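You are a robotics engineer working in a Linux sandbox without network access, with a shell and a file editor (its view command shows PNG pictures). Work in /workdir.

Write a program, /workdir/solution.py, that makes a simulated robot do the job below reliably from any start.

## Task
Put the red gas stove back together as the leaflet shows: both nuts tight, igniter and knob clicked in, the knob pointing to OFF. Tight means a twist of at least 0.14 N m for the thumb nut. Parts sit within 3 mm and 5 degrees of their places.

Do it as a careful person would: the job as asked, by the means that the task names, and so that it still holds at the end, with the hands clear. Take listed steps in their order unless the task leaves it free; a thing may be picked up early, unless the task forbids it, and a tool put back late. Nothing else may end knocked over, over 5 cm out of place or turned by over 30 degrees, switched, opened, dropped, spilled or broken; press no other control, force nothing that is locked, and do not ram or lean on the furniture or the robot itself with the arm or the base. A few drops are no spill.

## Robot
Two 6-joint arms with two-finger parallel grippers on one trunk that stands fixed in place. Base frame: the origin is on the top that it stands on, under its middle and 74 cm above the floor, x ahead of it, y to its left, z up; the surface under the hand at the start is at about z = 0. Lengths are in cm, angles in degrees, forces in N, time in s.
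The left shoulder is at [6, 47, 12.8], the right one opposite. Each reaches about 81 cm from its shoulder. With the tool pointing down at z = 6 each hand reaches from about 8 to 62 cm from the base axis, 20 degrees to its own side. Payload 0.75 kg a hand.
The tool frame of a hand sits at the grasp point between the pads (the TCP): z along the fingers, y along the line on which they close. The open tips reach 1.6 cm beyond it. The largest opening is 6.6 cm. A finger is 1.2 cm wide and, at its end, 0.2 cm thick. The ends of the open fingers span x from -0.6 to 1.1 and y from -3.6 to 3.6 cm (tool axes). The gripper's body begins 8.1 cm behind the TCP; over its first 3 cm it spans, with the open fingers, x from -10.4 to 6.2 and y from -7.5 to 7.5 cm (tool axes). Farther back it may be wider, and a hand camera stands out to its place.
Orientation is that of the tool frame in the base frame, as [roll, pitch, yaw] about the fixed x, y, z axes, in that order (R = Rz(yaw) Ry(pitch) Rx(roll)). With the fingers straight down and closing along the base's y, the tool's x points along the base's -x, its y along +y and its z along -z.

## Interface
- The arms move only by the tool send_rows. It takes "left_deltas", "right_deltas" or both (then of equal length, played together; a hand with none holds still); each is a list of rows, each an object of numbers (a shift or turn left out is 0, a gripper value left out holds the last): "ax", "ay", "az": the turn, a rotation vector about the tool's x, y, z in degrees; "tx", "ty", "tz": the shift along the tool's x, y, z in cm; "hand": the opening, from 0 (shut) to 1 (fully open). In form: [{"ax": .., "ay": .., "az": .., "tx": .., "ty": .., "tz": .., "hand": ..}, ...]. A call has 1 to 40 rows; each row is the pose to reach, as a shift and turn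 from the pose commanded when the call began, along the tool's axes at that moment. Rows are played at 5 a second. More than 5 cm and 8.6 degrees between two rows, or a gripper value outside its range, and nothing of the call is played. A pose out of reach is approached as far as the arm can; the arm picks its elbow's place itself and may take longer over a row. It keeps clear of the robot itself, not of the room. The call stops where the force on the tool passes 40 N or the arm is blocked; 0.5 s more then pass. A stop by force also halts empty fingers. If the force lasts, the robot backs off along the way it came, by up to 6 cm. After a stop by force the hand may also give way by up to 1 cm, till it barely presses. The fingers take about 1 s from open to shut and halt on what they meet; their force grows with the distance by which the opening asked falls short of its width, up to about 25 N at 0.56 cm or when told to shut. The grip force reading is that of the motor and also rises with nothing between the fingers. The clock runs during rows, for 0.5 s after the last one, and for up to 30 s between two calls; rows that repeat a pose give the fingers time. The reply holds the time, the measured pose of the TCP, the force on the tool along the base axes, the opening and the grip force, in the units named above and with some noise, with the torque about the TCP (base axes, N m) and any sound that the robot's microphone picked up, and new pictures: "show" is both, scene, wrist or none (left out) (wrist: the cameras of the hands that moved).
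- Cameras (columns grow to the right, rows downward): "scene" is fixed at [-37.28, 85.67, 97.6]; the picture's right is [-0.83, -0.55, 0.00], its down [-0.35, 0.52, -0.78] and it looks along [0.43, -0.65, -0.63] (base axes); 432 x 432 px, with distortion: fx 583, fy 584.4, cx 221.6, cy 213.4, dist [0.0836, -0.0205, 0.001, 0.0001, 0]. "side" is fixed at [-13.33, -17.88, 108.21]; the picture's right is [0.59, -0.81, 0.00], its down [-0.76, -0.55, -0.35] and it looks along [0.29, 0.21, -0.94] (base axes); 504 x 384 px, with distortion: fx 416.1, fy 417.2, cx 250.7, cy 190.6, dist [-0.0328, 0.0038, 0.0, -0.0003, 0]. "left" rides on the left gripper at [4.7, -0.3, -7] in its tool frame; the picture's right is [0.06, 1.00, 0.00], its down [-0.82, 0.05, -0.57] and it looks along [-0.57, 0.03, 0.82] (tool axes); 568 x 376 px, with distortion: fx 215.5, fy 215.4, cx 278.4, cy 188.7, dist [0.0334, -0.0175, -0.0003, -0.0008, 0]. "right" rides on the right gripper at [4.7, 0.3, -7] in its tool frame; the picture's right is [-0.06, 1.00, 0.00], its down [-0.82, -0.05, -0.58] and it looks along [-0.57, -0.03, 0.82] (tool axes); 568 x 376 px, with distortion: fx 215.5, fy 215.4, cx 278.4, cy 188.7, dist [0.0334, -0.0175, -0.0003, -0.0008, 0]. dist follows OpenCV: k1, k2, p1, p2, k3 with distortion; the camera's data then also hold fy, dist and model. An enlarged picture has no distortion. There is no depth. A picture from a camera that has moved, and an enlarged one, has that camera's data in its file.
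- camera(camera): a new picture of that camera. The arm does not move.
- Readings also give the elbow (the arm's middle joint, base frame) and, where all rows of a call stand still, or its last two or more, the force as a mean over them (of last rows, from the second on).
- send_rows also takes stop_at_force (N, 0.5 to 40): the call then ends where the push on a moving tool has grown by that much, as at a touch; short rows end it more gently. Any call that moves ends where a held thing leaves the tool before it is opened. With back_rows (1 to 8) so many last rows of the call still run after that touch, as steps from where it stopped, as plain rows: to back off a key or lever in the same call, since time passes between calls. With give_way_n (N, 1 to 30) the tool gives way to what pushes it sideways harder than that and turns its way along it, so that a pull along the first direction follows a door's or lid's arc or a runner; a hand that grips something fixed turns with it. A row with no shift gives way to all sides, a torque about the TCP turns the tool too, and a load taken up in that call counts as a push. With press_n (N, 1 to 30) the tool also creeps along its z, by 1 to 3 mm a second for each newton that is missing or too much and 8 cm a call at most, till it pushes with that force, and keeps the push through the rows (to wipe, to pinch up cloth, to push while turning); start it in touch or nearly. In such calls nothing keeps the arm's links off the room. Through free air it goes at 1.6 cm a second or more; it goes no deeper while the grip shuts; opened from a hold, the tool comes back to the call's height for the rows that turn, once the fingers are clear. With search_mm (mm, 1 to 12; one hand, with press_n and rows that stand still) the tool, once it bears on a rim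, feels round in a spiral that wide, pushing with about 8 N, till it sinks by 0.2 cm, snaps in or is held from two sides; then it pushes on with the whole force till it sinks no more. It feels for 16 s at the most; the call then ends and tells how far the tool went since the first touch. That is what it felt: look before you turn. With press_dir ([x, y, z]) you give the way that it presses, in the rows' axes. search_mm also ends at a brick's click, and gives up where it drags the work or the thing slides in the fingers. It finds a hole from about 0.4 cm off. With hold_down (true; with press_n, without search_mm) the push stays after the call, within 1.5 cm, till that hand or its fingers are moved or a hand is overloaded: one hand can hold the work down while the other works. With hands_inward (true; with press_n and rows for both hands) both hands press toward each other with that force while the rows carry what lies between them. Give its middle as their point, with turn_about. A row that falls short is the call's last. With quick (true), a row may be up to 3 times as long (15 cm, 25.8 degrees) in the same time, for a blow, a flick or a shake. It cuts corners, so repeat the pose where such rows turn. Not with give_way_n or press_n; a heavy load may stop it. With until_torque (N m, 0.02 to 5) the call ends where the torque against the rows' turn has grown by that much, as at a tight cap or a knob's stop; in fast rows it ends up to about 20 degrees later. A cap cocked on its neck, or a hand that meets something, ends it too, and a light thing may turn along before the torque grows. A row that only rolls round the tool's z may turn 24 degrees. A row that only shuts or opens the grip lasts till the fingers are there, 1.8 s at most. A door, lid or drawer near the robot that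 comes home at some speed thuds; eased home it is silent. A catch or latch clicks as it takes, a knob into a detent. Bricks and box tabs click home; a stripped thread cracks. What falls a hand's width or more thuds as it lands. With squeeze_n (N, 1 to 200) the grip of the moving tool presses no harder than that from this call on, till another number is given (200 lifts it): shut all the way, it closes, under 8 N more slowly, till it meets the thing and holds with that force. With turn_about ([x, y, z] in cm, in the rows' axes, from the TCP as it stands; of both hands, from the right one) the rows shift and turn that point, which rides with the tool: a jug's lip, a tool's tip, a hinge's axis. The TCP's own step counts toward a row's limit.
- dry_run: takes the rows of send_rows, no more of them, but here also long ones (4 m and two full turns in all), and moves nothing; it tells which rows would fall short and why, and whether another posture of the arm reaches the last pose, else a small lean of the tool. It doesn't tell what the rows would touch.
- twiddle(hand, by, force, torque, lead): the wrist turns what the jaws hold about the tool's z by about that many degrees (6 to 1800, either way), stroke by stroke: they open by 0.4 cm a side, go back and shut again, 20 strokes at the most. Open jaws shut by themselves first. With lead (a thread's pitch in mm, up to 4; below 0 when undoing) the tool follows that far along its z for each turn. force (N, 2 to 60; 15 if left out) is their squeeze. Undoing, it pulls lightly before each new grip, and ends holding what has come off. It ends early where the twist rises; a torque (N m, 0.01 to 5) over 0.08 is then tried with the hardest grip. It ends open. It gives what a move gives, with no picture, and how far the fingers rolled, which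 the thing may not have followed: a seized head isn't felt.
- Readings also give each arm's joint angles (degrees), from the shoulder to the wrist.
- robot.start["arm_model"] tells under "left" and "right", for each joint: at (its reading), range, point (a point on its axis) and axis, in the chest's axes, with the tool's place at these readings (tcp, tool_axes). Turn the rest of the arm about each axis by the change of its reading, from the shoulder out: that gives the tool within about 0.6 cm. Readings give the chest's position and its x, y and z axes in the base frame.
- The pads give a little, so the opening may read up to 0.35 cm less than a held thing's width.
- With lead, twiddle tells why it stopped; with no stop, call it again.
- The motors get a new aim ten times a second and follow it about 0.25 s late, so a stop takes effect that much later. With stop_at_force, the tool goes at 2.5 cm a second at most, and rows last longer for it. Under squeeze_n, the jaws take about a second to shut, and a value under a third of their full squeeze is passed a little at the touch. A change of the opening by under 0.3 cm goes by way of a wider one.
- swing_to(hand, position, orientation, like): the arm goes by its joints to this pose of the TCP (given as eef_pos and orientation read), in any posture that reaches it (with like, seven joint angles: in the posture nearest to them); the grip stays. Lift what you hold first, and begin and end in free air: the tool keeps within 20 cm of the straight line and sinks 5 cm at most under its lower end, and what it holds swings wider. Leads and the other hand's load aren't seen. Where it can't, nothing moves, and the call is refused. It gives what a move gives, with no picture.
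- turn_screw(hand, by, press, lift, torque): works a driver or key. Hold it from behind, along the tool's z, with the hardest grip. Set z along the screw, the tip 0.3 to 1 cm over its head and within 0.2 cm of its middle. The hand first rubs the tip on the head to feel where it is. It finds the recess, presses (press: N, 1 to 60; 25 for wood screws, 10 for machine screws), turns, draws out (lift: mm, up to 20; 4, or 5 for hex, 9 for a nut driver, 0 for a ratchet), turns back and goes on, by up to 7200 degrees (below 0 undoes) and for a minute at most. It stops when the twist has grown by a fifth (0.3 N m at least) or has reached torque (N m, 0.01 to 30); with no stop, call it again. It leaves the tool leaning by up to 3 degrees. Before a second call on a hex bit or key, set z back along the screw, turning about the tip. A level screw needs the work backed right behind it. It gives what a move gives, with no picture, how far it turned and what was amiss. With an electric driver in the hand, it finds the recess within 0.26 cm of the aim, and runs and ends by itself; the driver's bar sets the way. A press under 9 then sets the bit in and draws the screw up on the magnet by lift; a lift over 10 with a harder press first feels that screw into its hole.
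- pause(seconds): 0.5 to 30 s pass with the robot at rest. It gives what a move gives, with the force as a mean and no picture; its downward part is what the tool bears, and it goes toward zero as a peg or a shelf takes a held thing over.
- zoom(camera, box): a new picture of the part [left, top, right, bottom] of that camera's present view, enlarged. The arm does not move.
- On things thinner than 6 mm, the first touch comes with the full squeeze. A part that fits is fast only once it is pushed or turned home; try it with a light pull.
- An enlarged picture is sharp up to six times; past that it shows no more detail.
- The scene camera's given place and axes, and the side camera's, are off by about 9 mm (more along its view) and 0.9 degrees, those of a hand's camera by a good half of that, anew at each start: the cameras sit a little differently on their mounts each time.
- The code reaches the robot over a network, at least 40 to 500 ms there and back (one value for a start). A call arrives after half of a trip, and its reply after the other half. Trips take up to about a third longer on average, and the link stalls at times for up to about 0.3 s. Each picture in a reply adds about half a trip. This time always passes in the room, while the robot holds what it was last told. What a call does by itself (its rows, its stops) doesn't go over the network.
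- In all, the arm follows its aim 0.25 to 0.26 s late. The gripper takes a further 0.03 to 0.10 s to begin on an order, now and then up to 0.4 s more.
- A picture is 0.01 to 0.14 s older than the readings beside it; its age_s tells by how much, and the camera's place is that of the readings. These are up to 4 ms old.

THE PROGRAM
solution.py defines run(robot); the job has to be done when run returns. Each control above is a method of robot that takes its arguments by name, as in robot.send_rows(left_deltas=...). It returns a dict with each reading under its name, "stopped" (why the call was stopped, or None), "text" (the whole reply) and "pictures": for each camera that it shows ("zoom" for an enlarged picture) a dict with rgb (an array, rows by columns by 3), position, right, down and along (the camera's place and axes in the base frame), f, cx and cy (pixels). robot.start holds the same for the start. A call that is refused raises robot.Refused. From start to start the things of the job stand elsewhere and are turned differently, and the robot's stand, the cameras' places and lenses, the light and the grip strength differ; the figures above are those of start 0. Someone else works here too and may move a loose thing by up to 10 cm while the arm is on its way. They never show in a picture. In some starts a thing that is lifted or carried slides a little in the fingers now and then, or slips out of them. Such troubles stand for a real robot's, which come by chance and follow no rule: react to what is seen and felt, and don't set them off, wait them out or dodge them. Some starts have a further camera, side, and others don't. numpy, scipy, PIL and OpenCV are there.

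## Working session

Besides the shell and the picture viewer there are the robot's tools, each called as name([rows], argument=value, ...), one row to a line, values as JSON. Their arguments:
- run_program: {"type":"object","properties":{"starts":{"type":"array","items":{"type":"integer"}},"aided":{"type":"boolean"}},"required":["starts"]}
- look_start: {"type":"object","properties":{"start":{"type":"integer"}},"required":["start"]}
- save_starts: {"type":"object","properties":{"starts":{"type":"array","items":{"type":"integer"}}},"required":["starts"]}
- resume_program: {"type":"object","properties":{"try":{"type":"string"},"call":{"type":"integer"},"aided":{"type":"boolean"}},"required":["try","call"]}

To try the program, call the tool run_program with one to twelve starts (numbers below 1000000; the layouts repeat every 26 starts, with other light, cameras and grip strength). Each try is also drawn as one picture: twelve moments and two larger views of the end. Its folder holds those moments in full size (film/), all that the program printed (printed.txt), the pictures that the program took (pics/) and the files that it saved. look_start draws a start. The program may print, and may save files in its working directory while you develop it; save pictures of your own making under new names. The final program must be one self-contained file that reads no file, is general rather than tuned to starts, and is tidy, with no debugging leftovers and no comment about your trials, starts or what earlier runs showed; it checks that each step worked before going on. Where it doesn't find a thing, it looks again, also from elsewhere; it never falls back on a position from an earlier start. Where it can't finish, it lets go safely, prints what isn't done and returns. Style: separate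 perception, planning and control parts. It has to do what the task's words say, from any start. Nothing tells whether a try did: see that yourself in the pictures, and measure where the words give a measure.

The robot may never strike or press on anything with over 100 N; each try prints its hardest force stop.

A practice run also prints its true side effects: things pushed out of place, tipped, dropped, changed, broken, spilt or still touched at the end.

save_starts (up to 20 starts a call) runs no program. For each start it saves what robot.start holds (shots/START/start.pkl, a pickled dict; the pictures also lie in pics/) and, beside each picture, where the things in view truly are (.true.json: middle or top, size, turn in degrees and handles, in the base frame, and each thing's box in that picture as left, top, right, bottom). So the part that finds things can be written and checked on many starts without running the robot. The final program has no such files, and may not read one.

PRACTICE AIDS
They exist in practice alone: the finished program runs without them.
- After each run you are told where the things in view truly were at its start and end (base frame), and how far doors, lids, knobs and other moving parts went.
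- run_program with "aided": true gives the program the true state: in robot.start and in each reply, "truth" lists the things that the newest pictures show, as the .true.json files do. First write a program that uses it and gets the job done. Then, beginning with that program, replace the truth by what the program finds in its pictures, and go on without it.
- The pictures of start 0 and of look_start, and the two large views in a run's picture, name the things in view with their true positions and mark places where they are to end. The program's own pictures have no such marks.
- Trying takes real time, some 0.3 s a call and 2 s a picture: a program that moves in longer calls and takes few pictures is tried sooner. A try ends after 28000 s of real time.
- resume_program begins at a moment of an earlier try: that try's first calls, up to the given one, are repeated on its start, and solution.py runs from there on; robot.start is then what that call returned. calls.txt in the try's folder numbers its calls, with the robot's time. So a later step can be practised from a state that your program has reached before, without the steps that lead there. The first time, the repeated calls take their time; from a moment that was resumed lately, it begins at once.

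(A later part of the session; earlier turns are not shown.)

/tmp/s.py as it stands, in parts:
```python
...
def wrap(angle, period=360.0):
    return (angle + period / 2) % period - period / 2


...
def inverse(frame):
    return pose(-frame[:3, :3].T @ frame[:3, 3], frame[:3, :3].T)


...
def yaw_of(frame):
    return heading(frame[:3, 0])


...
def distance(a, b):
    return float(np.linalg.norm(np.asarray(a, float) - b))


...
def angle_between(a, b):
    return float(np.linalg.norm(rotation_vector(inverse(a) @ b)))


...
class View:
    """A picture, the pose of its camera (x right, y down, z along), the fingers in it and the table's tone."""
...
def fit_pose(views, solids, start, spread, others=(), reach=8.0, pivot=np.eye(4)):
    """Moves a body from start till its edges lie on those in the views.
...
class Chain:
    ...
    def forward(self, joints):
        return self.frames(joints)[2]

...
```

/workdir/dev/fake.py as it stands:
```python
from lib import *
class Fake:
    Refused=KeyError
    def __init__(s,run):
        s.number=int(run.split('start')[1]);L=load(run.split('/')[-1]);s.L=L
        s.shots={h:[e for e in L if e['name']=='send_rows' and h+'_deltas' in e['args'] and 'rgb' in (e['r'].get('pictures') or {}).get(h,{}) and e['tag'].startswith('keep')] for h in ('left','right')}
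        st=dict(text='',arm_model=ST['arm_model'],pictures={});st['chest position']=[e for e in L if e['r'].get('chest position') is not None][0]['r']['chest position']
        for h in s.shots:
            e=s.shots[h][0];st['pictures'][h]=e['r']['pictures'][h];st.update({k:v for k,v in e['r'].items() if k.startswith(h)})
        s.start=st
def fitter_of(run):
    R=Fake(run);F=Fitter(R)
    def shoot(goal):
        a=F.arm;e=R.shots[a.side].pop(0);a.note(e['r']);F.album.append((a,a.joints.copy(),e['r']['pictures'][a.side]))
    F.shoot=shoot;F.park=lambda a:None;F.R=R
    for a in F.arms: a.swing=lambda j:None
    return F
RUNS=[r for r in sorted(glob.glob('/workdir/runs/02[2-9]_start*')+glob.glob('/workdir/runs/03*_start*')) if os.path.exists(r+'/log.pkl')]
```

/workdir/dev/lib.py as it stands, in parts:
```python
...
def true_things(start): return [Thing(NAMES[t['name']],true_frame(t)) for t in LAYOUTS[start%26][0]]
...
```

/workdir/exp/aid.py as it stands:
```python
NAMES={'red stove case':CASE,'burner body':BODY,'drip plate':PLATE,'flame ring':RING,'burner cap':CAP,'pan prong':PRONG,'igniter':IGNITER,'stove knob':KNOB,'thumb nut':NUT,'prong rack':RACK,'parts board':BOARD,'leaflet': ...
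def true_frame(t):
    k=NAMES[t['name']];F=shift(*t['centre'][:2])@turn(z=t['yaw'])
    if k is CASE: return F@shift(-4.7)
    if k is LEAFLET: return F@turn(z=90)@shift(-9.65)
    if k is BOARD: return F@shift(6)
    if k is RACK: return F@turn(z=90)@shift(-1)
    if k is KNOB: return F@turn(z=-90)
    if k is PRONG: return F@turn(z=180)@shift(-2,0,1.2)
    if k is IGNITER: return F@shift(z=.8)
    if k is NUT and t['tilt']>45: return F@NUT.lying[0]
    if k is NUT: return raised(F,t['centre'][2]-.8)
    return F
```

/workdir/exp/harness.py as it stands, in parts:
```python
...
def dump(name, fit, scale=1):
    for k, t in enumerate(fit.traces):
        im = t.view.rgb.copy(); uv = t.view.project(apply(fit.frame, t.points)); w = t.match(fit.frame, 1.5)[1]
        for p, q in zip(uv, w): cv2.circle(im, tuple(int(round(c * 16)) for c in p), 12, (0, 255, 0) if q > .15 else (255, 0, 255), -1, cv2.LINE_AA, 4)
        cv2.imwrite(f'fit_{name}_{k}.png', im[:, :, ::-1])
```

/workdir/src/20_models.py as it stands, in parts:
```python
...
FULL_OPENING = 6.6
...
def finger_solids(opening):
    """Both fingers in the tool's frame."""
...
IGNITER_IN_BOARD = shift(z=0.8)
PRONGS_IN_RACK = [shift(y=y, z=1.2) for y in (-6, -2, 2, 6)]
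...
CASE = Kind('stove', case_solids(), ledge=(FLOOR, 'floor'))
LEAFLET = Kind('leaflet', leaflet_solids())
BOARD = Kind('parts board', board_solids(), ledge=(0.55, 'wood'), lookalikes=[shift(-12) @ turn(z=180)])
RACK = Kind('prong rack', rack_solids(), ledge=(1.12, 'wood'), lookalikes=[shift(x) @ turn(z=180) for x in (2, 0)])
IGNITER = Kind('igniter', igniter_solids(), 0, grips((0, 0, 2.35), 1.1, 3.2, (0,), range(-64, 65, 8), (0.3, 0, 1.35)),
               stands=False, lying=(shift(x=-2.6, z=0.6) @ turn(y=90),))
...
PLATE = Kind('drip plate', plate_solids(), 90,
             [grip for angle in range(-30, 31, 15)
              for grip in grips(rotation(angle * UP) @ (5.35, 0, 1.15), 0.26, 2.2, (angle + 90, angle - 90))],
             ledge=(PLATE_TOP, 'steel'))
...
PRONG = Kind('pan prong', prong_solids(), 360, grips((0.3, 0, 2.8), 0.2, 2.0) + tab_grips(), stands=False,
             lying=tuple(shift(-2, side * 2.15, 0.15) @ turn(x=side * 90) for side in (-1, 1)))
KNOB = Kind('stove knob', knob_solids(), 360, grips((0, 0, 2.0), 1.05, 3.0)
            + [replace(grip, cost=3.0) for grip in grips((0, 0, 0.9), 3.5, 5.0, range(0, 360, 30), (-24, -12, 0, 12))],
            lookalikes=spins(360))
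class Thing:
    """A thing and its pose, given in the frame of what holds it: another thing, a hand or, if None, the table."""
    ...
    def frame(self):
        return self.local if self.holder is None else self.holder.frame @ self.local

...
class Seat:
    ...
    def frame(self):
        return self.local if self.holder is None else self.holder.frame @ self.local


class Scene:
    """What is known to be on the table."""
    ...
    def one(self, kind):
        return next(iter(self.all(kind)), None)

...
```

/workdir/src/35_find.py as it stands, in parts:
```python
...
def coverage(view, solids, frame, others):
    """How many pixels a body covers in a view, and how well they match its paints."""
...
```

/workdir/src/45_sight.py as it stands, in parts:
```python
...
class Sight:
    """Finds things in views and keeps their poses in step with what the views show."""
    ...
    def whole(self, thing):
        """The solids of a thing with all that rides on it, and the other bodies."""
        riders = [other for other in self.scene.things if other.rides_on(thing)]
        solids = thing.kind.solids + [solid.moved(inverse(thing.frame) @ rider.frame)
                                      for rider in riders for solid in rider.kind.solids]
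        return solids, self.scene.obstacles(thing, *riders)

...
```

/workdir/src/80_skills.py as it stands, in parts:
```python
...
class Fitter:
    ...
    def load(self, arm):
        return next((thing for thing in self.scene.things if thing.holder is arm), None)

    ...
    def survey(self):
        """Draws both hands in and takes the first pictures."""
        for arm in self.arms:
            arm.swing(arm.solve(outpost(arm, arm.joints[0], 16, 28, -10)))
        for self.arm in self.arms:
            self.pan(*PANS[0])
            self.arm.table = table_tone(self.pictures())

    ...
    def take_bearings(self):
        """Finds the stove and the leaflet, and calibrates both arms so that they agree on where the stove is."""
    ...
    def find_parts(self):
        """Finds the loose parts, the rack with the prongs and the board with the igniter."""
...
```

```bash
cd /workdir/dev; cat > f3.py <<'E'
from fake import *
import resource,time
sel=[r for r in RUNS if any(k in r for k in sys.argv[2].split(','))]
for run in sel[int(sys.argv[1])::2]:
    t0=time.time()
    try: F=fitter_of(run)
    except Exception as e: print(run[-12:],'skip',repr(e));continue
    try:
        F.survey();F.take_bearings();F.hunt=lambda t:print('  HUNT',t.kind.name);F.find_parts()
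    except Exception as e: print(run[-12:],'ERR',repr(e));continue
    T=[(t.kind,t.frame) for t in true_things(F.R.number)]
    st=[f for k,f in T if k is CASE];fix=F.scene.one(CASE).frame@inverse(st[0]);txt='stove %.1f/%.0f'%(distance(st[0][:3,3],F.scene.one(CASE).frame[:3,3]),angle_between(st[0],F.scene.one(CASE).frame))
    for t in F.scene.things:
        if t.holder is None and t.kind is not CASE:
            c=[fix@f for k,f in T if k is t.kind]
            if not c: continue
            f=min(c,key=lambda f:distance(f[:2,3],t.frame[:2,3]));d=distance(f[:2,3],t.frame[:2,3]);a=wrap(yaw_of(f)-yaw_of(t.frame),t.kind.period or 1e-3)
            txt+=f' {t.kind.name.split()[-1]} {d:.1f}/{a:.0f}'
            if d>2.5 or abs(a)>15 and t.kind is not KNOB: txt+='!!'
    print(run[-12:],txt,'%.0fs %dMB'%(time.time()-t0,resource.getrusage(0).ru_maxrss/1024),flush=True)
E
export OMP_NUM_THREADS=1; (python3 f3.py 0 027_ > /tmp/a0.txt 2>&1 & python3 f3.py 1 027_ > /tmp/a1.txt 2>&1; wait); cat /tmp/a0.txt /tmp/a1.txt
```

```text
027_start235 stove 0.6/0 leaflet 0.7/0 plate 0.2/-0 rack 0.2/1 board 0.3/-1 body 0.3/-0 ring 0.3/-0 cap 0.1/0 knob 0.1/118 nut 0.2/-0 nut 0.1/0 66s 288MB
027_start237 stove 1.3/0 leaflet 0.2/-1 plate 0.7/-0 rack 0.0/-1 board 0.2/-0 body 0.3/-0 ring 0.2/0 cap 0.1/0 knob 0.1/-180 nut 0.1/0 nut 0.1/0 69s 311MB
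027_start239 stove 0.1/0 leaflet 0.5/0 plate 0.5/-0 rack 0.3/-0 board 0.4/0 body 0.1/-1 ring 0.1/-0 cap 0.3/-0 knob 0.4/136 nut 0.1/0 nut 0.4/-0 70s 337MB
027_start241 stove 0.1/0 leaflet 0.5/0 plate 0.1/-0 rack 0.2/-0 board 0.3/-1 body 0.1/-1 ring 0.2/-0 cap 0.4/-0 knob 0.4/179 nut 0.3/-0 nut 0.6/-0 67s 360MB
027_start243 stove 1.2/0 leaflet 0.3/-1 plate 0.3/0 rack 0.7/-1 board 0.2/-1 body 0.1/-0 ring 0.4/0 cap 0.7/-0 knob 2.0/3 nut 0.1/-0 nut 1.4/-0 72s 401MB
027_start245 stove 0.7/1 leaflet 0.6/-0 plate 0.3/-1 rack 0.3/0 board 0.1/0 body 0.2/-1 ring 0.2/0 cap 0.2/-0 knob 0.1/88 nut 0.2/-0 nut 0.8/-0 75s 429MB
027_start236 stove 0.3/0 leaflet 0.2/1 plate 0.1/0 rack 1.3/180!! board 0.1/-0 body 0.1/1 ring 0.1/0 cap 0.1/-0 knob 0.1/-41 nut 0.1/-0 nut 0.4/0 67s 294MB
027_start238 stove 0.3/0 leaflet 0.6/-1 plate 0.2/-0 rack 1.2/-4 board 0.3/0 body 0.2/1 ring 0.3/-0 cap 0.2/-0 knob 0.7/74 nut 0.1/-0 nut 0.7/0 66s 324MB
027_start240 stove 0.5/0 plate 0.2/-1 rack 0.2/0 board 0.2/-0 body 0.2/-0 ring 0.1/0 cap 0.2/-0 knob 0.1/8 nut 0.1/-0 nut 0.2/0 71s 349MB
027_start242 stove 0.1/0 plate 0.1/-0 rack 0.4/-1 board 12.3/-180!! body 0.1/0 ring 0.0/-0 cap 0.1/-0 knob 0.6/122 nut 0.7/-0 nut 0.7/-0 80s 432MB
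027_start244 stove 0.7/1 leaflet 0.2/1 plate 0.2/0 rack 0.1/0 board 0.3/-1 body 0.2/-1 ring 0.1/0 cap 0.1/0 knob 0.5/34 nut 0.2/-0 nut 0.1/0 72s 458MB
```

```bash
cd /workdir; cat src/30_edges.py; cat dev/v9.py; cat dev/u.py | head -40
```

```text
# ======================================================================================
# Perception: fitting a solid's edges to pictures
# ======================================================================================

class View:
    """A picture, the pose of its camera (x right, y down, z along), the fingers in it and the table's tone."""

    def __init__(self, picture, frame=None, fingers=(), table=None):
        self.fingers, self.table, self.shares = list(fingers), table, None
        self.rgb = np.ascontiguousarray(picture['rgb'])
        self.smooth = cv2.GaussianBlur(self.rgb.astype(np.float32), (0, 0), 0.6)
        self.size = np.array(self.rgb.shape[1::-1])
        self.focal = np.array([picture['f'], picture.get('fy', picture['f'])], float)
        self.enlarged = self.focal[0] > 450
        self.centre = np.array([picture['cx'], picture['cy']], float)
        self.lens = np.asarray(picture.get('dist', np.zeros(5)), float)
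        left, _, right = np.linalg.svd(np.c_[picture['right'], picture['down'], picture['along']])
        self.read_frame = pose(picture['position'], left @ right)
        self.frame = self.read_frame if frame is None else frame

    def carry(self, change):
        """Moves the camera and the fingers along with the things that they show."""
        self.frame, self.fingers = change @ self.frame, [(solids, change @ tool) for solids, tool in self.fingers]

    def distort(self, flat):
        k1, k2, p1, p2, k3 = self.lens
        x, y = flat[..., 0], flat[..., 1]
        square = np.minimum(x * x + y * y, 3.0)
        gain = 1 + square * (k1 + square * (k2 + square * k3))
        return np.stack([x * gain + 2 * p1 * x * y + p2 * (square + 2 * x * x),
                         y * gain + 2 * p2 * x * y + p1 * (square + 2 * y * y)], -1)

    def project(self, points):
        local = apply(inverse(self.frame), points)
        flat = np.where(local[..., 2:] > 0.5, local[..., :2] / np.maximum(local[..., 2:], 0.5), 99.0)
        return self.distort(flat) * self.focal + self.centre

    def rays(self, pixels):
        wanted = (np.asarray(pixels, float) - self.centre) / self.focal
        flat = wanted.copy()
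        for _ in range(6):
            flat += wanted - self.distort(flat)
        return unit(np.concatenate([flat, np.ones_like(flat[..., :1])], -1)) @ self.frame[:3, :3].T

    def on_plane(self, pixels, height):
        """Where the rays through these pixels meet the level plane at that height."""
        rays, eye = self.rays(pixels), self.frame[:3, 3]
        return eye + rays * ((height - eye[2]) / np.minimum(rays[..., 2:], -1e-3))

    def holds(self, pixels, margin=0.0):
        return ((pixels >= margin) & (pixels <= self.size - 1 - margin)).all(-1)

    def colours(self, pixels):
        """Colours at a two-dimensional array of pixels."""
        return cv2.remap(self.smooth, pixels.astype(np.float32), None, cv2.INTER_CUBIC,
                         borderMode=cv2.BORDER_REPLICATE)


def tone(colours):
    """Brightness and two hues on a logarithmic scale, so that differences ignore exposure."""
    red, green, blue = np.moveaxis(np.log(np.maximum(colours, 0) + 20.0), -1, 0)
    return np.stack([(red + green + blue) / 3, red - green, green - blue], -1)


class Trace:
    """The visible edges of one body in one view, with the colour step expected across each."""

    def __init__(self, view, solids, frame, others, spacing=5.0):
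        self.view = view
        eye = view.frame[:3, 3]
        local_eye = apply(inverse(frame), eye)
        scale = np.median([distance(solid.centre, local_eye) for solid in solids]) / view.focal[0]
        self.step = spacing * scale
        pieces = [piece for solid in solids if solid.traced for piece in solid.outline(local_eye, self.step)]
        sharp, tangents, points = (np.concatenate(column) for column in zip(*pieces))
        index = np.flatnonzero(view.holds(view.project(apply(frame, sharp)), 4))
        world = apply(frame, sharp[index])
        pixels = view.project(world)
        along = unit(view.project(world + 0.01 * tangents[index] @ frame[:3, :3].T) - pixels)
        across = np.c_[-along[:, 1], along[:, 0]]
        rays = np.concatenate([unit(world - eye), view.rays(pixels + 1.3 * across),
                               view.rays(pixels - 1.3 * across)])
        depth, paint, normal, owner = (np.split(column, 3) for column in
                                       cast_rays([(solids, frame), *view.fingers, *others], eye, rays))
        keep = depth[0] > np.linalg.norm(world - eye, axis=1) - 0.06
        keep &= (owner[1] == 0) | (owner[2] == 0)
        keep &= (paint[1] != paint[2]) | (np.abs(normal[1] - normal[2])[:, 2] > 0.4)
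        keep &= ~(np.isin(paint[1], DARK) & np.isin(paint[2], DARK))
        sides = [tone(PAINT_COLOURS[paint[n]] * (0.5 + 0.5 * np.clip(normal[n][:, 2:], 0, 1))) for n in (1, 2)]
        self.index = index[keep]
        self.points, self.tangents = points[self.index], tangents[self.index]
        self.expected = (sides[0] - sides[1])[keep]
        self.open_minded = (np.isin(paint[1], FICKLE) | np.isin(paint[2], FICKLE))[keep]

    def search(self, frame, reach):
        """Looks across each edge for colour steps, and rates how well each fits the expected one."""
        world = apply(frame, self.points)
        self.anchor = self.view.project(world)
        along = unit(self.view.project(world + 0.01 * self.tangents @ frame[:3, :3].T) - self.anchor)
        self.across = np.c_[-along[:, 1], along[:, 0]]
        offsets = np.arange(-reach - 2.5, reach + 2.6, 0.5)
        line = self.anchor[:, None] + offsets[:, None] * self.across[:, None]
        profile = sum(self.view.colours(line + side * along[:, None]) for side in (-1.2, 0, 1.2)) / 3
        slope = np.linalg.norm(profile[:, 2:] - profile[:, :-2], axis=2)[:, 2:-2]
        before, peak, after = slope[:, :-2], slope[:, 1:-1], slope[:, 2:]
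        tones = tone(profile)
        step = tones[:, 8:] - tones[:, :-8]
        expected = self.expected[:, None]
        share = (step[..., 1:] * expected[..., 1:]).sum(2) / ((expected[..., 1:] ** 2).sum(2) + 1e-3)
        hue_error = np.linalg.norm(step[..., 1:] - np.clip(share, 0.45, 1.8)[..., None] * expected[..., 1:], axis=2)
        hue_error /= 0.2 + 0.25 * np.linalg.norm(expected[..., 1:], axis=2) + 0.15 * np.abs(step[..., 0])
        light = step[..., 0] * np.sign(expected[..., 0])
        light_error = np.maximum(0.6 * np.abs(expected[..., 0]) - 0.2 - light, 0) / 0.35
        likeness = np.where(self.open_minded[:, None], 0.7, np.exp(-hue_error ** 2 - light_error ** 2))
        strength = np.tanh(np.linalg.norm(step, axis=2) / 0.35) * np.tanh(np.maximum(peak - 2.5, 0) / 12)
        is_peak = (peak >= before) & (peak > after) & self.view.holds(line[:, 4:-4], 2)
        self.merit = np.where(is_peak, likeness * strength, 0)
        self.offsets = offsets[4:-4] + 0.25 * (before - after) / np.minimum(before - 2 * peak + after, -1e-6)

    def position(self, frame):
        return ((self.view.project(apply(frame, self.points)) - self.anchor) * self.across).sum(1)

    def match(self, frame, width):
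        """For each point the offset to the likeliest step near it, and that step's weight."""
        gaps = self.offsets - self.position(frame)[:, None]
        weights = self.merit / (1 + (gaps / width) ** 2) ** 2
        rows, best = np.arange(len(gaps)), weights.argmax(1)
        return np.where(weights[rows, best] > 0, gaps[rows, best], 0), weights[rows, best]


@dataclass
class Fit:
    frame: np.ndarray
    support: float
    points: int
    information: np.ndarray
    traces: list = field(default_factory=list)


def fit_pose(views, solids, start, spread, others=(), reach=8.0, pivot=np.eye(4)):
    """Moves a body from start till its edges lie on those in the views.

    spread is the doubt about start: shifts along and turns about the axes of the body's pivot frame.
    Support is the share of its visible edges that the pictures bear out.
    """
    prior = np.diag(1 / np.asarray(spread, float) ** 2)
    back = inverse(pivot)

    def placed(vector):
        return start @ pivot @ from_vector(vector) @ back

    state, information, traces = np.zeros(6), prior, []
    stages = [reach / 2 ** n for n in range(8) if reach / 2 ** n > 3.5] + [3.0, 2.0]
    for stage in stages:
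        traces = [Trace(view, solids, placed(state), others) for view in views]
        traces = [trace for trace in traces if len(trace.points) > 3]
        if not traces:
            return Fit(start, 0.0, 0, prior)
        slopes = []
        for trace in traces:
            trace.search(placed(state), np.ceil(stage))
            slopes.append(np.stack([trace.position(placed(state + 0.01 * axis)) / 0.01 for axis in np.eye(6)], 1))
        slopes = np.concatenate(slopes)
        for width in np.geomspace(stage, max(stage / 3, 0.8), 5):
            gaps, weights = map(np.concatenate, zip(*(trace.match(placed(state), width) for trace in traces)))
            weighted = slopes.T * weights
            information = weighted @ slopes + prior
            state = state + np.linalg.solve(information, weighted @ gaps - prior @ state)
    found = np.concatenate([trace.match(placed(state), 1.5)[1] for trace in traces]) > 0.15
    return Fit(placed(state), float(found.mean()), len(found), information, traces)


from lib import *
L=load(sys.argv[1]);P=[p for p in pics(L) if 'rgb' in p and p['kind'] in('left','right')]
P=P[int(sys.argv[2]):int(sys.argv[2])+16]
ims=[cv2.resize(p['rgb'],(426,282)) for p in P]
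while len(ims)%4: ims.append(0*ims[0])
cv2.imwrite('../view/a.png',np.vstack([np.hstack(ims[i:i+4]) for i in range(0,len(ims),4)])[:,:,::-1])
import pickle,glob,cv2,numpy as np,os,sys
np.set_printoptions(precision=3,suppress=True,linewidth=200)
def rundir(k=None):
    if isinstance(k,str): return glob.glob("/workdir/runs/*"+k)[0]
    ds=sorted(glob.glob('/workdir/runs/*'),key=lambda d:int(os.path.basename(d).split('_')[0]))
    return ds[-1] if k is None else [d for d in ds if int(os.path.basename(d).split('_')[0])==k][0]
def load(k=None): return pickle.load(open(rundir(k)+'/log.pkl','rb'))
def pics(L,tag=None):
    out=[]
    for e in L:
        for c,p in (e['r'].get('pictures') or {}).items():
            if tag is None or e['tag'].startswith(tag): out.append(dict(p,cam=e['args'].get('camera',c),kind=c,tag=e['tag'],state=e['state']))
    return out
def mont(ims,cols,name='a',scale=1,labels=None):
    h=max(i.shape[0] for i in ims);w=max(i.shape[1] for i in ims);rows=-(-len(ims)//cols)
    M=np.zeros((rows*h,cols*w,3),np.uint8)
    for k,i in enumerate(ims):
        M[k//cols*h:k//cols*h+i.shape[0],k%cols*w:k%cols*w+i.shape[1]]=i if i.ndim==3 else i[...,None]
        if labels: cv2.putText(M,str(labels[k]),(k%cols*w+3,k//cols*h+14),0,.5,(255,0,255),1)
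    if scale!=1: M=cv2.resize(M,None,fx=scale,fy=scale,interpolation=cv2.INTER_AREA if scale<1 else cv2.INTER_CUBIC)
    cv2.imwrite(f'/workdir/view/{name}.png',M[:,:,::-1])
def scatter(sets,size=(300,250),title=''):
    im=np.full((size[1],size[0],3),255,np.uint8);A=np.concatenate([np.array(s).reshape(-1,2) for s in sets]);lo,hi=A.min(0)-1e-3,A.max(0)+1e-3
    f=lambda p:(int(10+(p[0]-lo[0])/(hi[0]-lo[0])*(size[0]-20)),int(size[1]-10-(p[1]-lo[1])/(hi[1]-lo[1])*(size[1]-35)))
    cv2.line(im,f((lo[0],0)),f((hi[0],0)),(200,200,200));cv2.line(im,f((0,lo[1])),f((0,hi[1])),(200,200,200))
    for s,c in zip(sets,[(255,0,0),(0,160,0),(0,0,255),(200,120,0),(150,0,150),(0,150,150)]):
        for p in np.array(s).reshape(-1,2): cv2.circle(im,f(p),2,c,-1)
    cv2.putText(im,'%s x %.2f..%.2f y %.2f..%.2f'%(title,lo[0],hi[0],lo[1],hi[1]),(3,13),0,.42,(0,0,0));cv2.rectangle(im,(0,0),size,(0,0,0));return im
```

```bash
cd /workdir; grep -n "board\|igniter" runs/027_start242/dev.txt | head -20 | cut -c1-220; echo; grep -n "rack" runs/027_start236/dev.txt | head -12 | cut -c1-220; sed -n 60,120p dev/lib.py | cut -c1-260
```

```text
16:  21    80   rivals board 16 0.32(34,-21,0.0,y74,t0) 0.27(32,-32,0.0,y-102,t0) 0.11(30,-34,0.0,y-106,t0)
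23:  21    80 stove [-0.10 0.10 -0.01|-0.0 -0.0 -0.2] leaflet 0.5/0 plate 0.1/-0 rack 0.3/-1 board 12.3/-180!! body 0.1/0 ring 0.0/-0 cap 0.1/-0 knob 0.1/-0 nut 0.7/0 nut 0.7/-0
24:  21    80 reach_for igniter right lean 0 cost 0.3 to stove
25:  22    84   fit 1 board  0.35/142 [0.17 -0.25 0.02|-0.0 -0.0 0.1] z 0.02
26:  23    84 look_round igniter
27:  25   114   fit 2 board  0.43/135 [0.44 -0.32 0.06|-0.0 0.0 -1.0] z 0.06
28:  25   114   fit 4 igniter x2 0.14/118 [-0.55 0.86 0.18|6.7 -6.0 -0.0] z 0.98
29:  25   114   rivals igniter 2 0.18(28,-33,1.2,y9,t90) 0.16(29,-30,1.2,y-50,t90) 0.14(34,-34,1.2,y151,t90)
30:  27   156   fit 5 board  0.57/156 [-0.31 0.07 -0.08|0.0 -0.0 1.2] z -0.02
31:  27   156   fit 7 igniter x2 0.16/119 [0.00 -0.80 0.95|3.7 -5.8 -0.0] z 1.75
32:  27   156   rivals igniter 4 0.16(29,-32,1.1,y-23,t90) 0.11(35,-31,1.1,y-156,t90) 0.10(35,-34,1.1,y158,t90)
33:  28   156 hunt igniter
34:  34   218   rivals igniter 6 0.31(19,23,0.9,y144,t90) 0.22(58,63,0.6,y175,t90) 0.21(15,24,0.9,y0,t90)
36:  34   218 TROUBLE Trouble no way to move the igniter 
37:  34   218 empty_hand igniter TRUE [37.3 -2.2  3.6] foot 0.8 yaw -16 tilt 0 (mine [-19.3 -16.    0.9] y95 t90)
39:  37   254 look_round igniter
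40:  39   306   rivals igniter 2 0.20(15,26,0.9,y-30,t90) 0.12(20,24,0.9,y167,t90) 0.12(32,26,0.8,y87,t90)
41:  41   356   rivals igniter 4 0.26(19,22,0.9,y133,t90) 0.25(31,33,0.8,y-101,t90) 0.17(15,26,0.9,y-23,t90)
42:  42   356 hunt igniter
43:  50   430   rivals igniter 6 0.31(16,23,0.9,y25,t90) 0.30(20,23,0.9,y155,t90) 0.27(25,-63,0.6,y-7,t90)

15:  21    78   rivals rack 16 0.26(41,-35,0.0,y15,t0) 0.24(43,-35,0.0,y-163,t0) 0.03(25,-29,0.0,y-6,t0)
23:  21    78 stove [0.09 -0.31 -0.02|-0.0 0.0 -0.3] leaflet 0.2/1 plate 0.1/0 rack 0.1/1 board 0.1/-0 body 0.1/1 ring 0.1/-0 cap 0.1/-0 knob 0.0/-42 nut 0.1/0 nut 0.1/-0
338: 413  2696   fit 129 rack  0.65/472 [-0.14 -0.06 -0.26|-0.3 0.1 1.5] z -0.26
388: 460  2926   fit 155 rack  0.67/427 [0.03 -0.01 0.05|-0.3 -0.0 0.1] z -0.21
438: 503  3136   fit 181 rack  0.65/378 [0.03 0.03 0.02|-0.2 -0.0 -0.1] z -0.19
488: 547  3389   fit 207 rack  0.67/351 [0.03 -0.03 -0.03|-0.3 0.0 -0.1] z -0.22
                    q=raw_points(make({**D,k:D[k]+sg*1e-3},i),eye,t.step)
                    if len(q)==len(base) and np.abs(q-base).max()<.02:
                        t.points=q[t.index];J[:,j]=t.position(frames[i])/1e-3*sg;break
            t.points=P0
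            for j in range(6): J[:,n+6*group[i]+j]=t.position(f0[i]@from_vector(X[group[i]]+np.eye(6)[j]*.01))/.01
            trs.append(t);Js.append(J)
        x=np.zeros(N);pr=np.r_[[1/sig.get(k,.5)**2 for k in free],1/spread.ravel()**2];x0=np.r_[[D0[k]-D[k] for k in free],-X.ravel()]
        for width in np.geomspace(reach,max(reach/3,.7),6):
            H=np.diag(pr);g=pr*(x0-x);res=[];sup=[]
            for t,J in zip(trs,Js):
                gaps=t.offsets-(J@x)[:,None];w=t.merit/(1+(gaps/width)**2)**2;b=w.argmax(1);r=np.arange(len(b));w=w[r,b];gp=np.where(w>0,gaps[r,b],0)
                H=H+(J.T*w)@J;g=g+(J.T*w)@gp;res.append(gp[w>.15]);sup.append((w>.15).mean())
            x=x+np.linalg.solve(H,g)
        for j,k in enumerate(free): D[k]+=x[j]
        X+=x[n:].reshape(G,6)
    sd=np.sqrt(np.diag(np.linalg.inv(H)));frames=[f@from_vector(X[g]) for f,g in zip(f0,group)]
    print(' '.join(f'{k}={D[k]:.3f}({sd[j]:.3f})' for j,k in enumerate(free)),'| rms %.2f'%np.concatenate(res).std(),np.round(sup,2))
    fits=[]
    for i,v in enumerate(views):
        t=Trace(v,make(D,i),frames[i],others[i]);t.search(frames[i],2);fits.append(Fit(frames[i],0,0,X[group[i]],[t]))
    return D,fits
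exec(open('/workdir/exp/aid.py').read());exec(open('/workdir/exp/layouts.py').read())
ST=pickle.load(open('/workdir/shots/8/start.pkl','rb'))
def chain_of(h): return Chain(ST['arm_model'][h],np.array(ST['chest position']))
def true_things(start): return [Thing(NAMES[t['name']],true_frame(t)) for t in LAYOUTS[start%26][0]]
def cal_views(d,tags=None,raw=False):
    s=int(d.split('start')[1]);L=pickle.load(open(d+'/log.pkl','rb'));T=true_things(s);stove=[t for t in T if t.kind is CASE][0].frame;C=pickle.load(open(d+'/cal.pkl','rb'));out=[]
    for p in pics(L):
        h=p['kind']
        if tags and p['tag'] not in tags: continue
        off,m,st=C[h];c=chain_of(h);fix=stove@inverse(pose(st[:3,3]*[1,1,0],rotation(yaw_of(st)*UP)));tool=fix@c.forward(c.solve(tool_of(p['state'],h))+off)
        v=View(p,tool@m)
        if raw: v=View(p);tool=tool_of(p['state'],h)
        v.hand=(finger_solids(p['state'][h+'_width']),tool);v.side=h;v.tag=p['tag'];out.append(v)
    return out,T
KINDS={k.name:k for k in NAMES.values()}
def fits_of(run): return pickle.load(open(rundir(run)+'/fits.pkl','rb'))
def view_of(e,scale=1,blur=0):
    rgb=e['rgb'] if 'rgb' in e else cv2.imdecode(e['png'],1);f=e['focal'];c=e['centre']
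    if blur: rgb=cv2.GaussianBlur(rgb,(0,0),blur)
    if scale!=1: rgb=cv2.resize(rgb,None,fx=1/scale,fy=1/scale,interpolation=cv2.INTER_AREA);f=f/scale;c=(c+.5)/scale-.5
    F=e['frame'];return View(dict(rgb=rgb,f=f[0],fy=f[1],cx=c[0],cy=c[1],dist=e['lens'],position=F[:3,3],right=F[:3,0],down=F[:3,1],along=F[:3,2]),F,[(finger_solids(o),T) for o,T in e['fingers']])
def parts_of(e):
    me=[t for t in e['things'] if t[2]][0];S=KINDS[me[0]].solids+[s.moved(inverse(me[1])@t[1]) for t in e['things'] if t[3] for s in KINDS[t[0]].solids]
    return S,[(KINDS[t[0]].solids,t[1]) for t in e['things'] if not t[2] and not t[3]]
def replay(run,side,first=0,last=10**9):
    """(call, start joints, commands, end joints, entry, synced) from the rows sent"""
    L=load(run);st=[e for e in L if e['r'].get('chest position') is not None][0]['r'];c=chain_of(side)
    for e in L[:0]: pass
    cmd=None;q=None;sync=False
    for i,e in enumerate(L):
        a,r=e['args'],e['r']
        if side+'_eef_pos' not in r: continue
        new=c.solve(tool_of(r,side));cmds=[]
        if e['name']=='swing_to' and a['hand']==side:
            cmd=pose(a['position'],Rotation.from_euler('xyz',a['orientation'],degrees=True).as_matrix());sync=True;cmds=[c.solve(cmd)]
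        elif e['name']=='send_rows' and side+'_deltas' in a:
            F=[cmd@from_vector([w[k] for k in ('tx','ty','tz','ax','ay','az')]) for w in a[side+'_deltas']];cmds=[c.solve(f) for f in F];cmd=F[-1]
            if r.get('stopped') or 'out of reach' in r['text']: sync=False;cmd=tool_of(r,side)
        if cmds and q is not None and first<=i+1<=last: yield i+1,q,np.array(cmds),new,e,sync
        if cmds or q is None: q=new
```

```bash
cd /workdir/dev; python3 v9.py 027_start242 0
```

```text
(no output)
```

View /workdir/view/a.png

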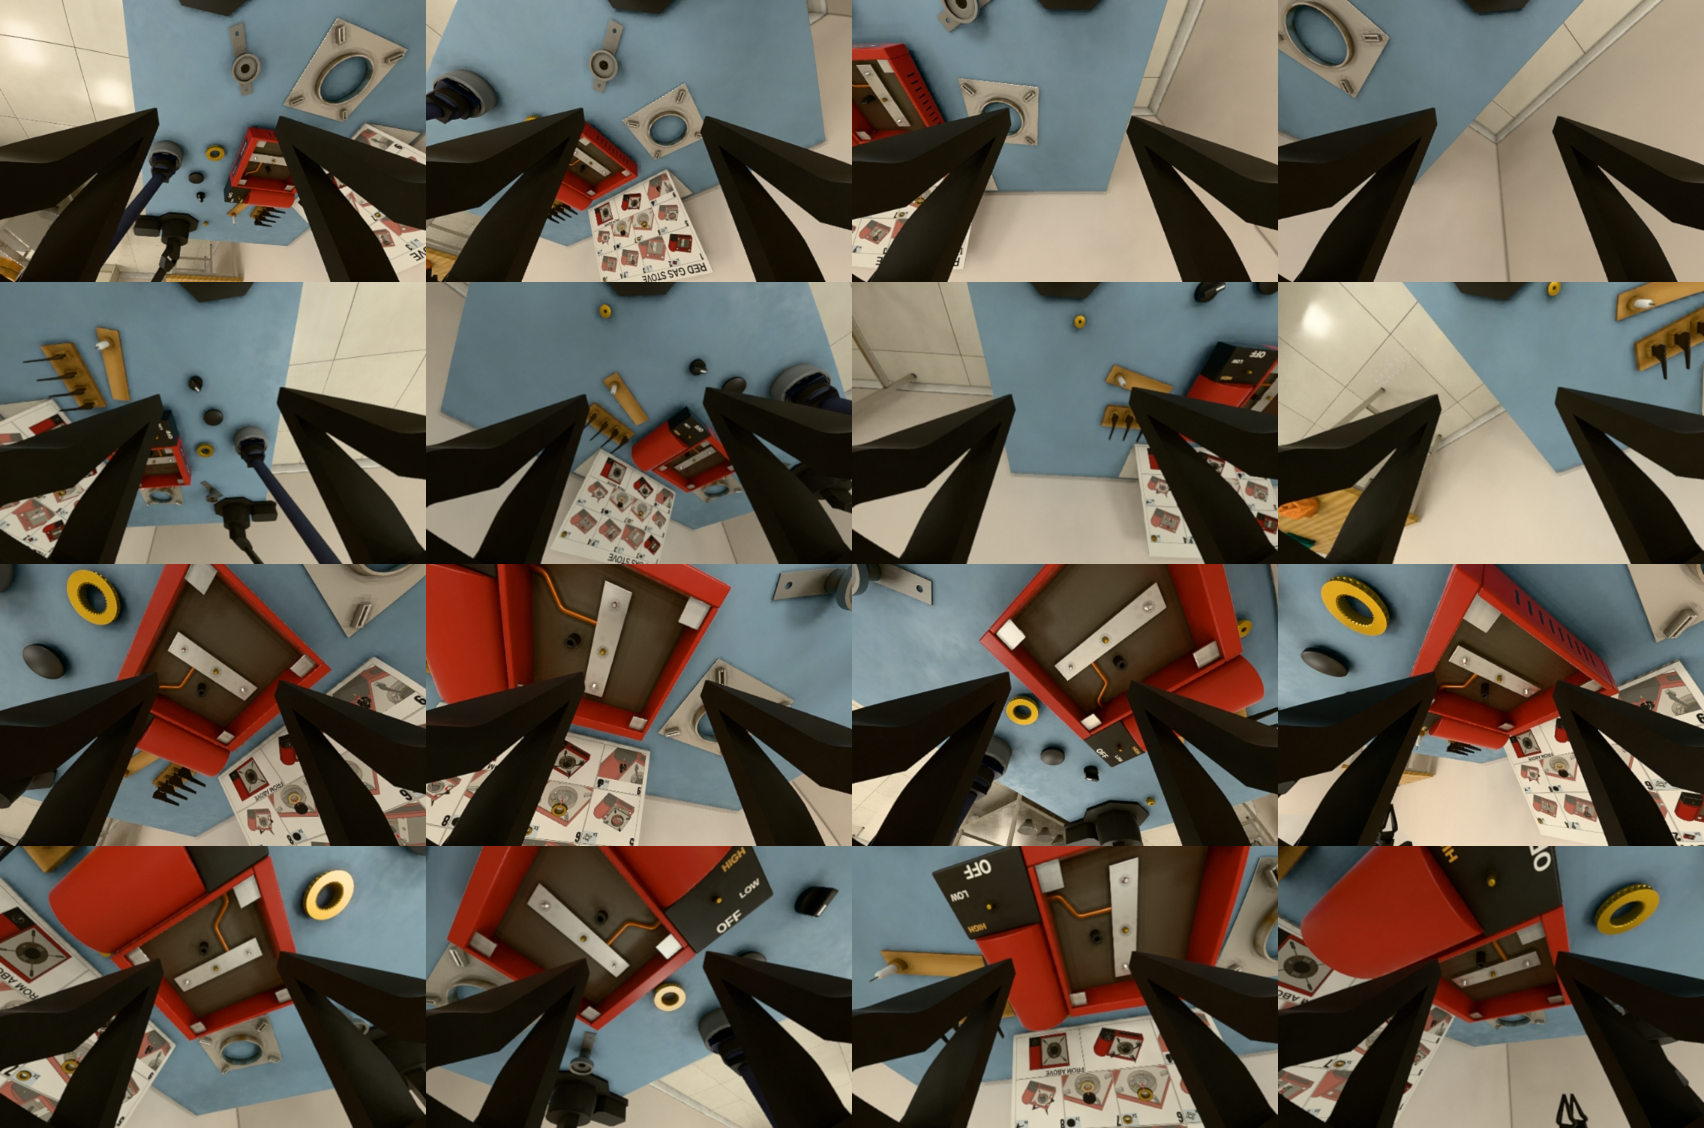

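```bash
cd /workdir/dev; cat > f4.py <<'E'
from fake import *
import time
os.makedirs('/tmp/fk',exist_ok=True)
for run in RUNS[int(sys.argv[1])::2]:
    name=run.split('/')[-1]
    if os.path.exists(f'/tmp/fk/{name}.pkl'): continue
    try:
        F=fitter_of(run);F.survey();F.take_bearings()
    except Exception as e: print(name,'skip',repr(e));continue
    T=true_things(F.R.number);st=[t for t in T if t.kind is CASE][0].frame;fix=F.scene.one(CASE).frame@inverse(st)
    V=[dict(pic=p,tool=a.chain.forward(j+a.offsets),mount=a.mount,table=a.table) for a,j,p in F.album]
    pickle.dump(dict(V=V,true=[(t.kind.name,fix@t.frame) for t in T],stove=F.scene.one(CASE).frame,leaflet=F.scene.one(LEAFLET).frame,sh=[a.chain.shoulder for a in F.arms]),open(f'/tmp/fk/{name}.pkl','wb'))
print(len(RUNS))
E
export OMP_NUM_THREADS=1; ls ../runs | grep -c "^02[2-9]"; (timeout 560 python3 f4.py 0 > /tmp/a0.txt 2>&1 & timeout 560 python3 f4.py 1 > /tmp/a1.txt 2>&1; wait); cat /tmp/a0.txt /tmp/a1.txt; ls /tmp/fk | wc -l
```

```text
42
39
38
```

```bash
cd /workdir/dev; cat > f5.py <<'E'
from lib import *
def case(f):
    D=pickle.load(open(f,'rb'));views=[View(v['pic'],v['tool']@v['mount'],[(finger_solids(FULL_OPENING),v['tool'])],v['table']) for v in D['V']]
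    sc=Scene(D['sh']);sc.things=[Thing(CASE,D['stove']),Thing(LEAFLET,D['leaflet'])];return D,views,sc
def add(sc,kind,frame):
    t=Thing(kind,frame);sc.things.append(t)
    content,places={RACK:(PRONG,PRONGS_IN_RACK),BOARD:(IGNITER,[IGNITER_IN_BOARD])}.get(kind,(None,()))
    for p in places: sc.things.append(Thing(content,p,t))
    return t
FILES=sorted(glob.glob('/tmp/fk/*.pkl'))
if __name__=='__main__':
  for f in FILES[int(sys.argv[1])::2]:
    D,views,sc=case(f);S=Sight(sc);true=dict(D['true']);add(sc,PLATE,true['drip plate']);out=f[-16:-4]
    for kind in (RACK,BOARD):
        t=add(sc,kind,true[kind.name]);solids,others=S.whole(t);out+=' | '+kind.name.split()[-1]
        for ch in (np.eye(4),kind.lookalikes[0]):
            st=t.frame@ch;vs=sorted(views,key=lambda v:-coverage(v,solids,st,others)[0])[:2]
            fit=fit_pose(vs,solids,st,(1,1,.1,.3,.3,10),others,6);a,s=np.array([coverage(v,solids,fit.frame,others) for v in vs]).T
            out+=' %.2f*%.2f(%d)'%(fit.support,(a@s)/(a.sum()+20),a.sum()/100)
    print(out,flush=True)
E
export OMP_NUM_THREADS=1; (timeout 560 python3 f5.py 0 > /tmp/a0.txt 2>&1 & timeout 560 python3 f5.py 1 > /tmp/a1.txt 2>&1; wait); cat /tmp/a0.txt /tmp/a1.txt | sort
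```

```text
022_start167 | rack 0.76*0.58(109) 0.53*0.54(110) | board 0.70*0.88(98) 0.38*0.81(96)
022_start168 | rack 0.74*0.63(90) 0.61*0.60(90) | board 0.77*0.80(79) 0.44*0.69(79)
022_start178 | rack 0.71*0.61(93) 0.53*0.58(93) | board 0.62*0.84(76) 0.38*0.74(76)
022_start181 | rack 0.71*0.69(84) 0.58*0.65(87) | board 0.70*0.66(93) 0.35*0.58(91)
022_start183 | rack 0.82*0.72(160) 0.59*0.68(161) | board 0.88*0.81(85) 0.26*0.70(95)
022_start185 | rack 0.77*0.66(119) 0.53*0.58(116) | board 0.67*0.85(71) 0.37*0.77(70)
022_start188 | rack 0.79*0.63(247) 0.49*0.55(246) | board 0.82*0.82(87) 0.46*0.77(84)
022_start191 | rack 0.48*0.55(72) 0.39*0.49(73) | board 0.73*0.81(77) 0.35*0.75(77)
024_start208 | rack 0.81*0.60(118) 0.53*0.51(117) | board 0.74*0.83(94) 0.45*0.77(92)
024_start210 | rack 0.52*0.61(106) 0.42*0.59(107) | board 0.71*0.84(79) 0.39*0.76(79)
024_start212 | rack 0.52*0.48(80) 0.43*0.48(79) | board 0.47*0.75(87) 0.34*0.71(85)
024_start213 | rack 0.80*0.64(56) 0.53*0.54(58) | board 0.79*0.85(92) 0.51*0.78(90)
024_start215 | rack 0.77*0.58(170) 0.48*0.47(172) | board 0.99*0.88(80) 0.38*0.74(89)
024_start216 | rack 0.51*0.52(91) 0.42*0.47(94) | board 0.36*0.79(72) 0.43*0.79(67)
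024_start218 | rack 0.81*0.54(146) 0.53*0.47(146) | board 0.82*0.92(97) 0.43*0.84(98)
024_start221 | rack 0.79*0.58(102) 0.58*0.51(103) | board 0.67*0.90(70) 0.48*0.83(70)
026_start222 | rack 0.43*0.54(107) 0.32*0.52(107) | board 0.43*0.78(69) 0.37*0.76(68)
026_start223 | rack 0.68*0.68(116) 0.54*0.62(115) | board 0.66*0.83(74) 0.46*0.78(71)
026_start224 | rack 0.80*0.63(91) 0.46*0.56(94) | board 0.93*0.58(117) 0.46*0.52(115)
026_start225 | rack 0.78*0.64(108) 0.56*0.59(109) | board 0.65*0.77(85) 0.37*0.69(82)
026_start226 | rack 0.81*0.62(105) 0.61*0.59(105) | board 0.73*0.88(87) 0.35*0.79(88)
026_start227 | rack 0.75*0.52(110) 0.59*0.49(111) | board 0.80*0.87(83) 0.49*0.80(81)
026_start228 | rack 0.74*0.52(110) 0.52*0.50(110) | board 0.58*0.84(65) 0.37*0.77(65)
026_start229 | rack 0.72*0.66(51) 0.61*0.61(51) | board 0.74*0.87(88) 0.40*0.78(89)
026_start231 | rack 0.50*0.74(107) 0.37*0.69(108) | board 0.54*0.71(78) 0.37*0.66(77)
026_start232 | rack 0.67*0.65(82) 0.47*0.58(83) | board 0.52*0.73(65) 0.44*0.70(62)
026_start233 | rack 0.78*0.69(90) 0.63*0.67(89) | board 0.78*0.78(97) 0.50*0.70(94)
026_start234 | rack 0.84*0.64(116) 0.48*0.47(111) | board 0.85*0.72(90) 0.55*0.65(86)
027_start235 | rack 0.85*0.71(164) 0.57*0.65(165) | board 0.76*0.77(80) 0.41*0.66(88)
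027_start236 | rack 0.37*0.61(105) 0.39*0.60(107) | board 0.74*0.80(80) 0.40*0.73(79)
027_start237 | rack 0.79*0.64(115) 0.54*0.55(114) | board 0.61*0.69(69) 0.37*0.63(68)
027_start238 | rack 0.56*0.48(81) 0.46*0.45(81) | board 0.47*0.76(83) 0.36*0.71(81)
027_start239 | rack 0.75*0.66(55) 0.47*0.55(56) | board 0.56*0.80(98) 0.36*0.72(97)
027_start240 | rack 0.71*0.55(250) 0.41*0.47(252) | board 0.70*0.85(86) 0.46*0.78(83)
027_start241 | rack 0.67*0.60(166) 0.47*0.57(167) | board 0.67*0.85(73) 0.54*0.80(70)
027_start242 | rack 0.59*0.54(87) 0.43*0.50(88) | board 0.46*0.76(70) 0.45*0.74(66)
027_start243 | rack 0.58*0.55(74) 0.51*0.54(74) | board 0.72*0.71(81) 0.43*0.67(77)
027_start244 | rack 0.79*0.61(128) 0.51*0.53(127) | board 0.76*0.65(97) 0.34*0.60(99)
```

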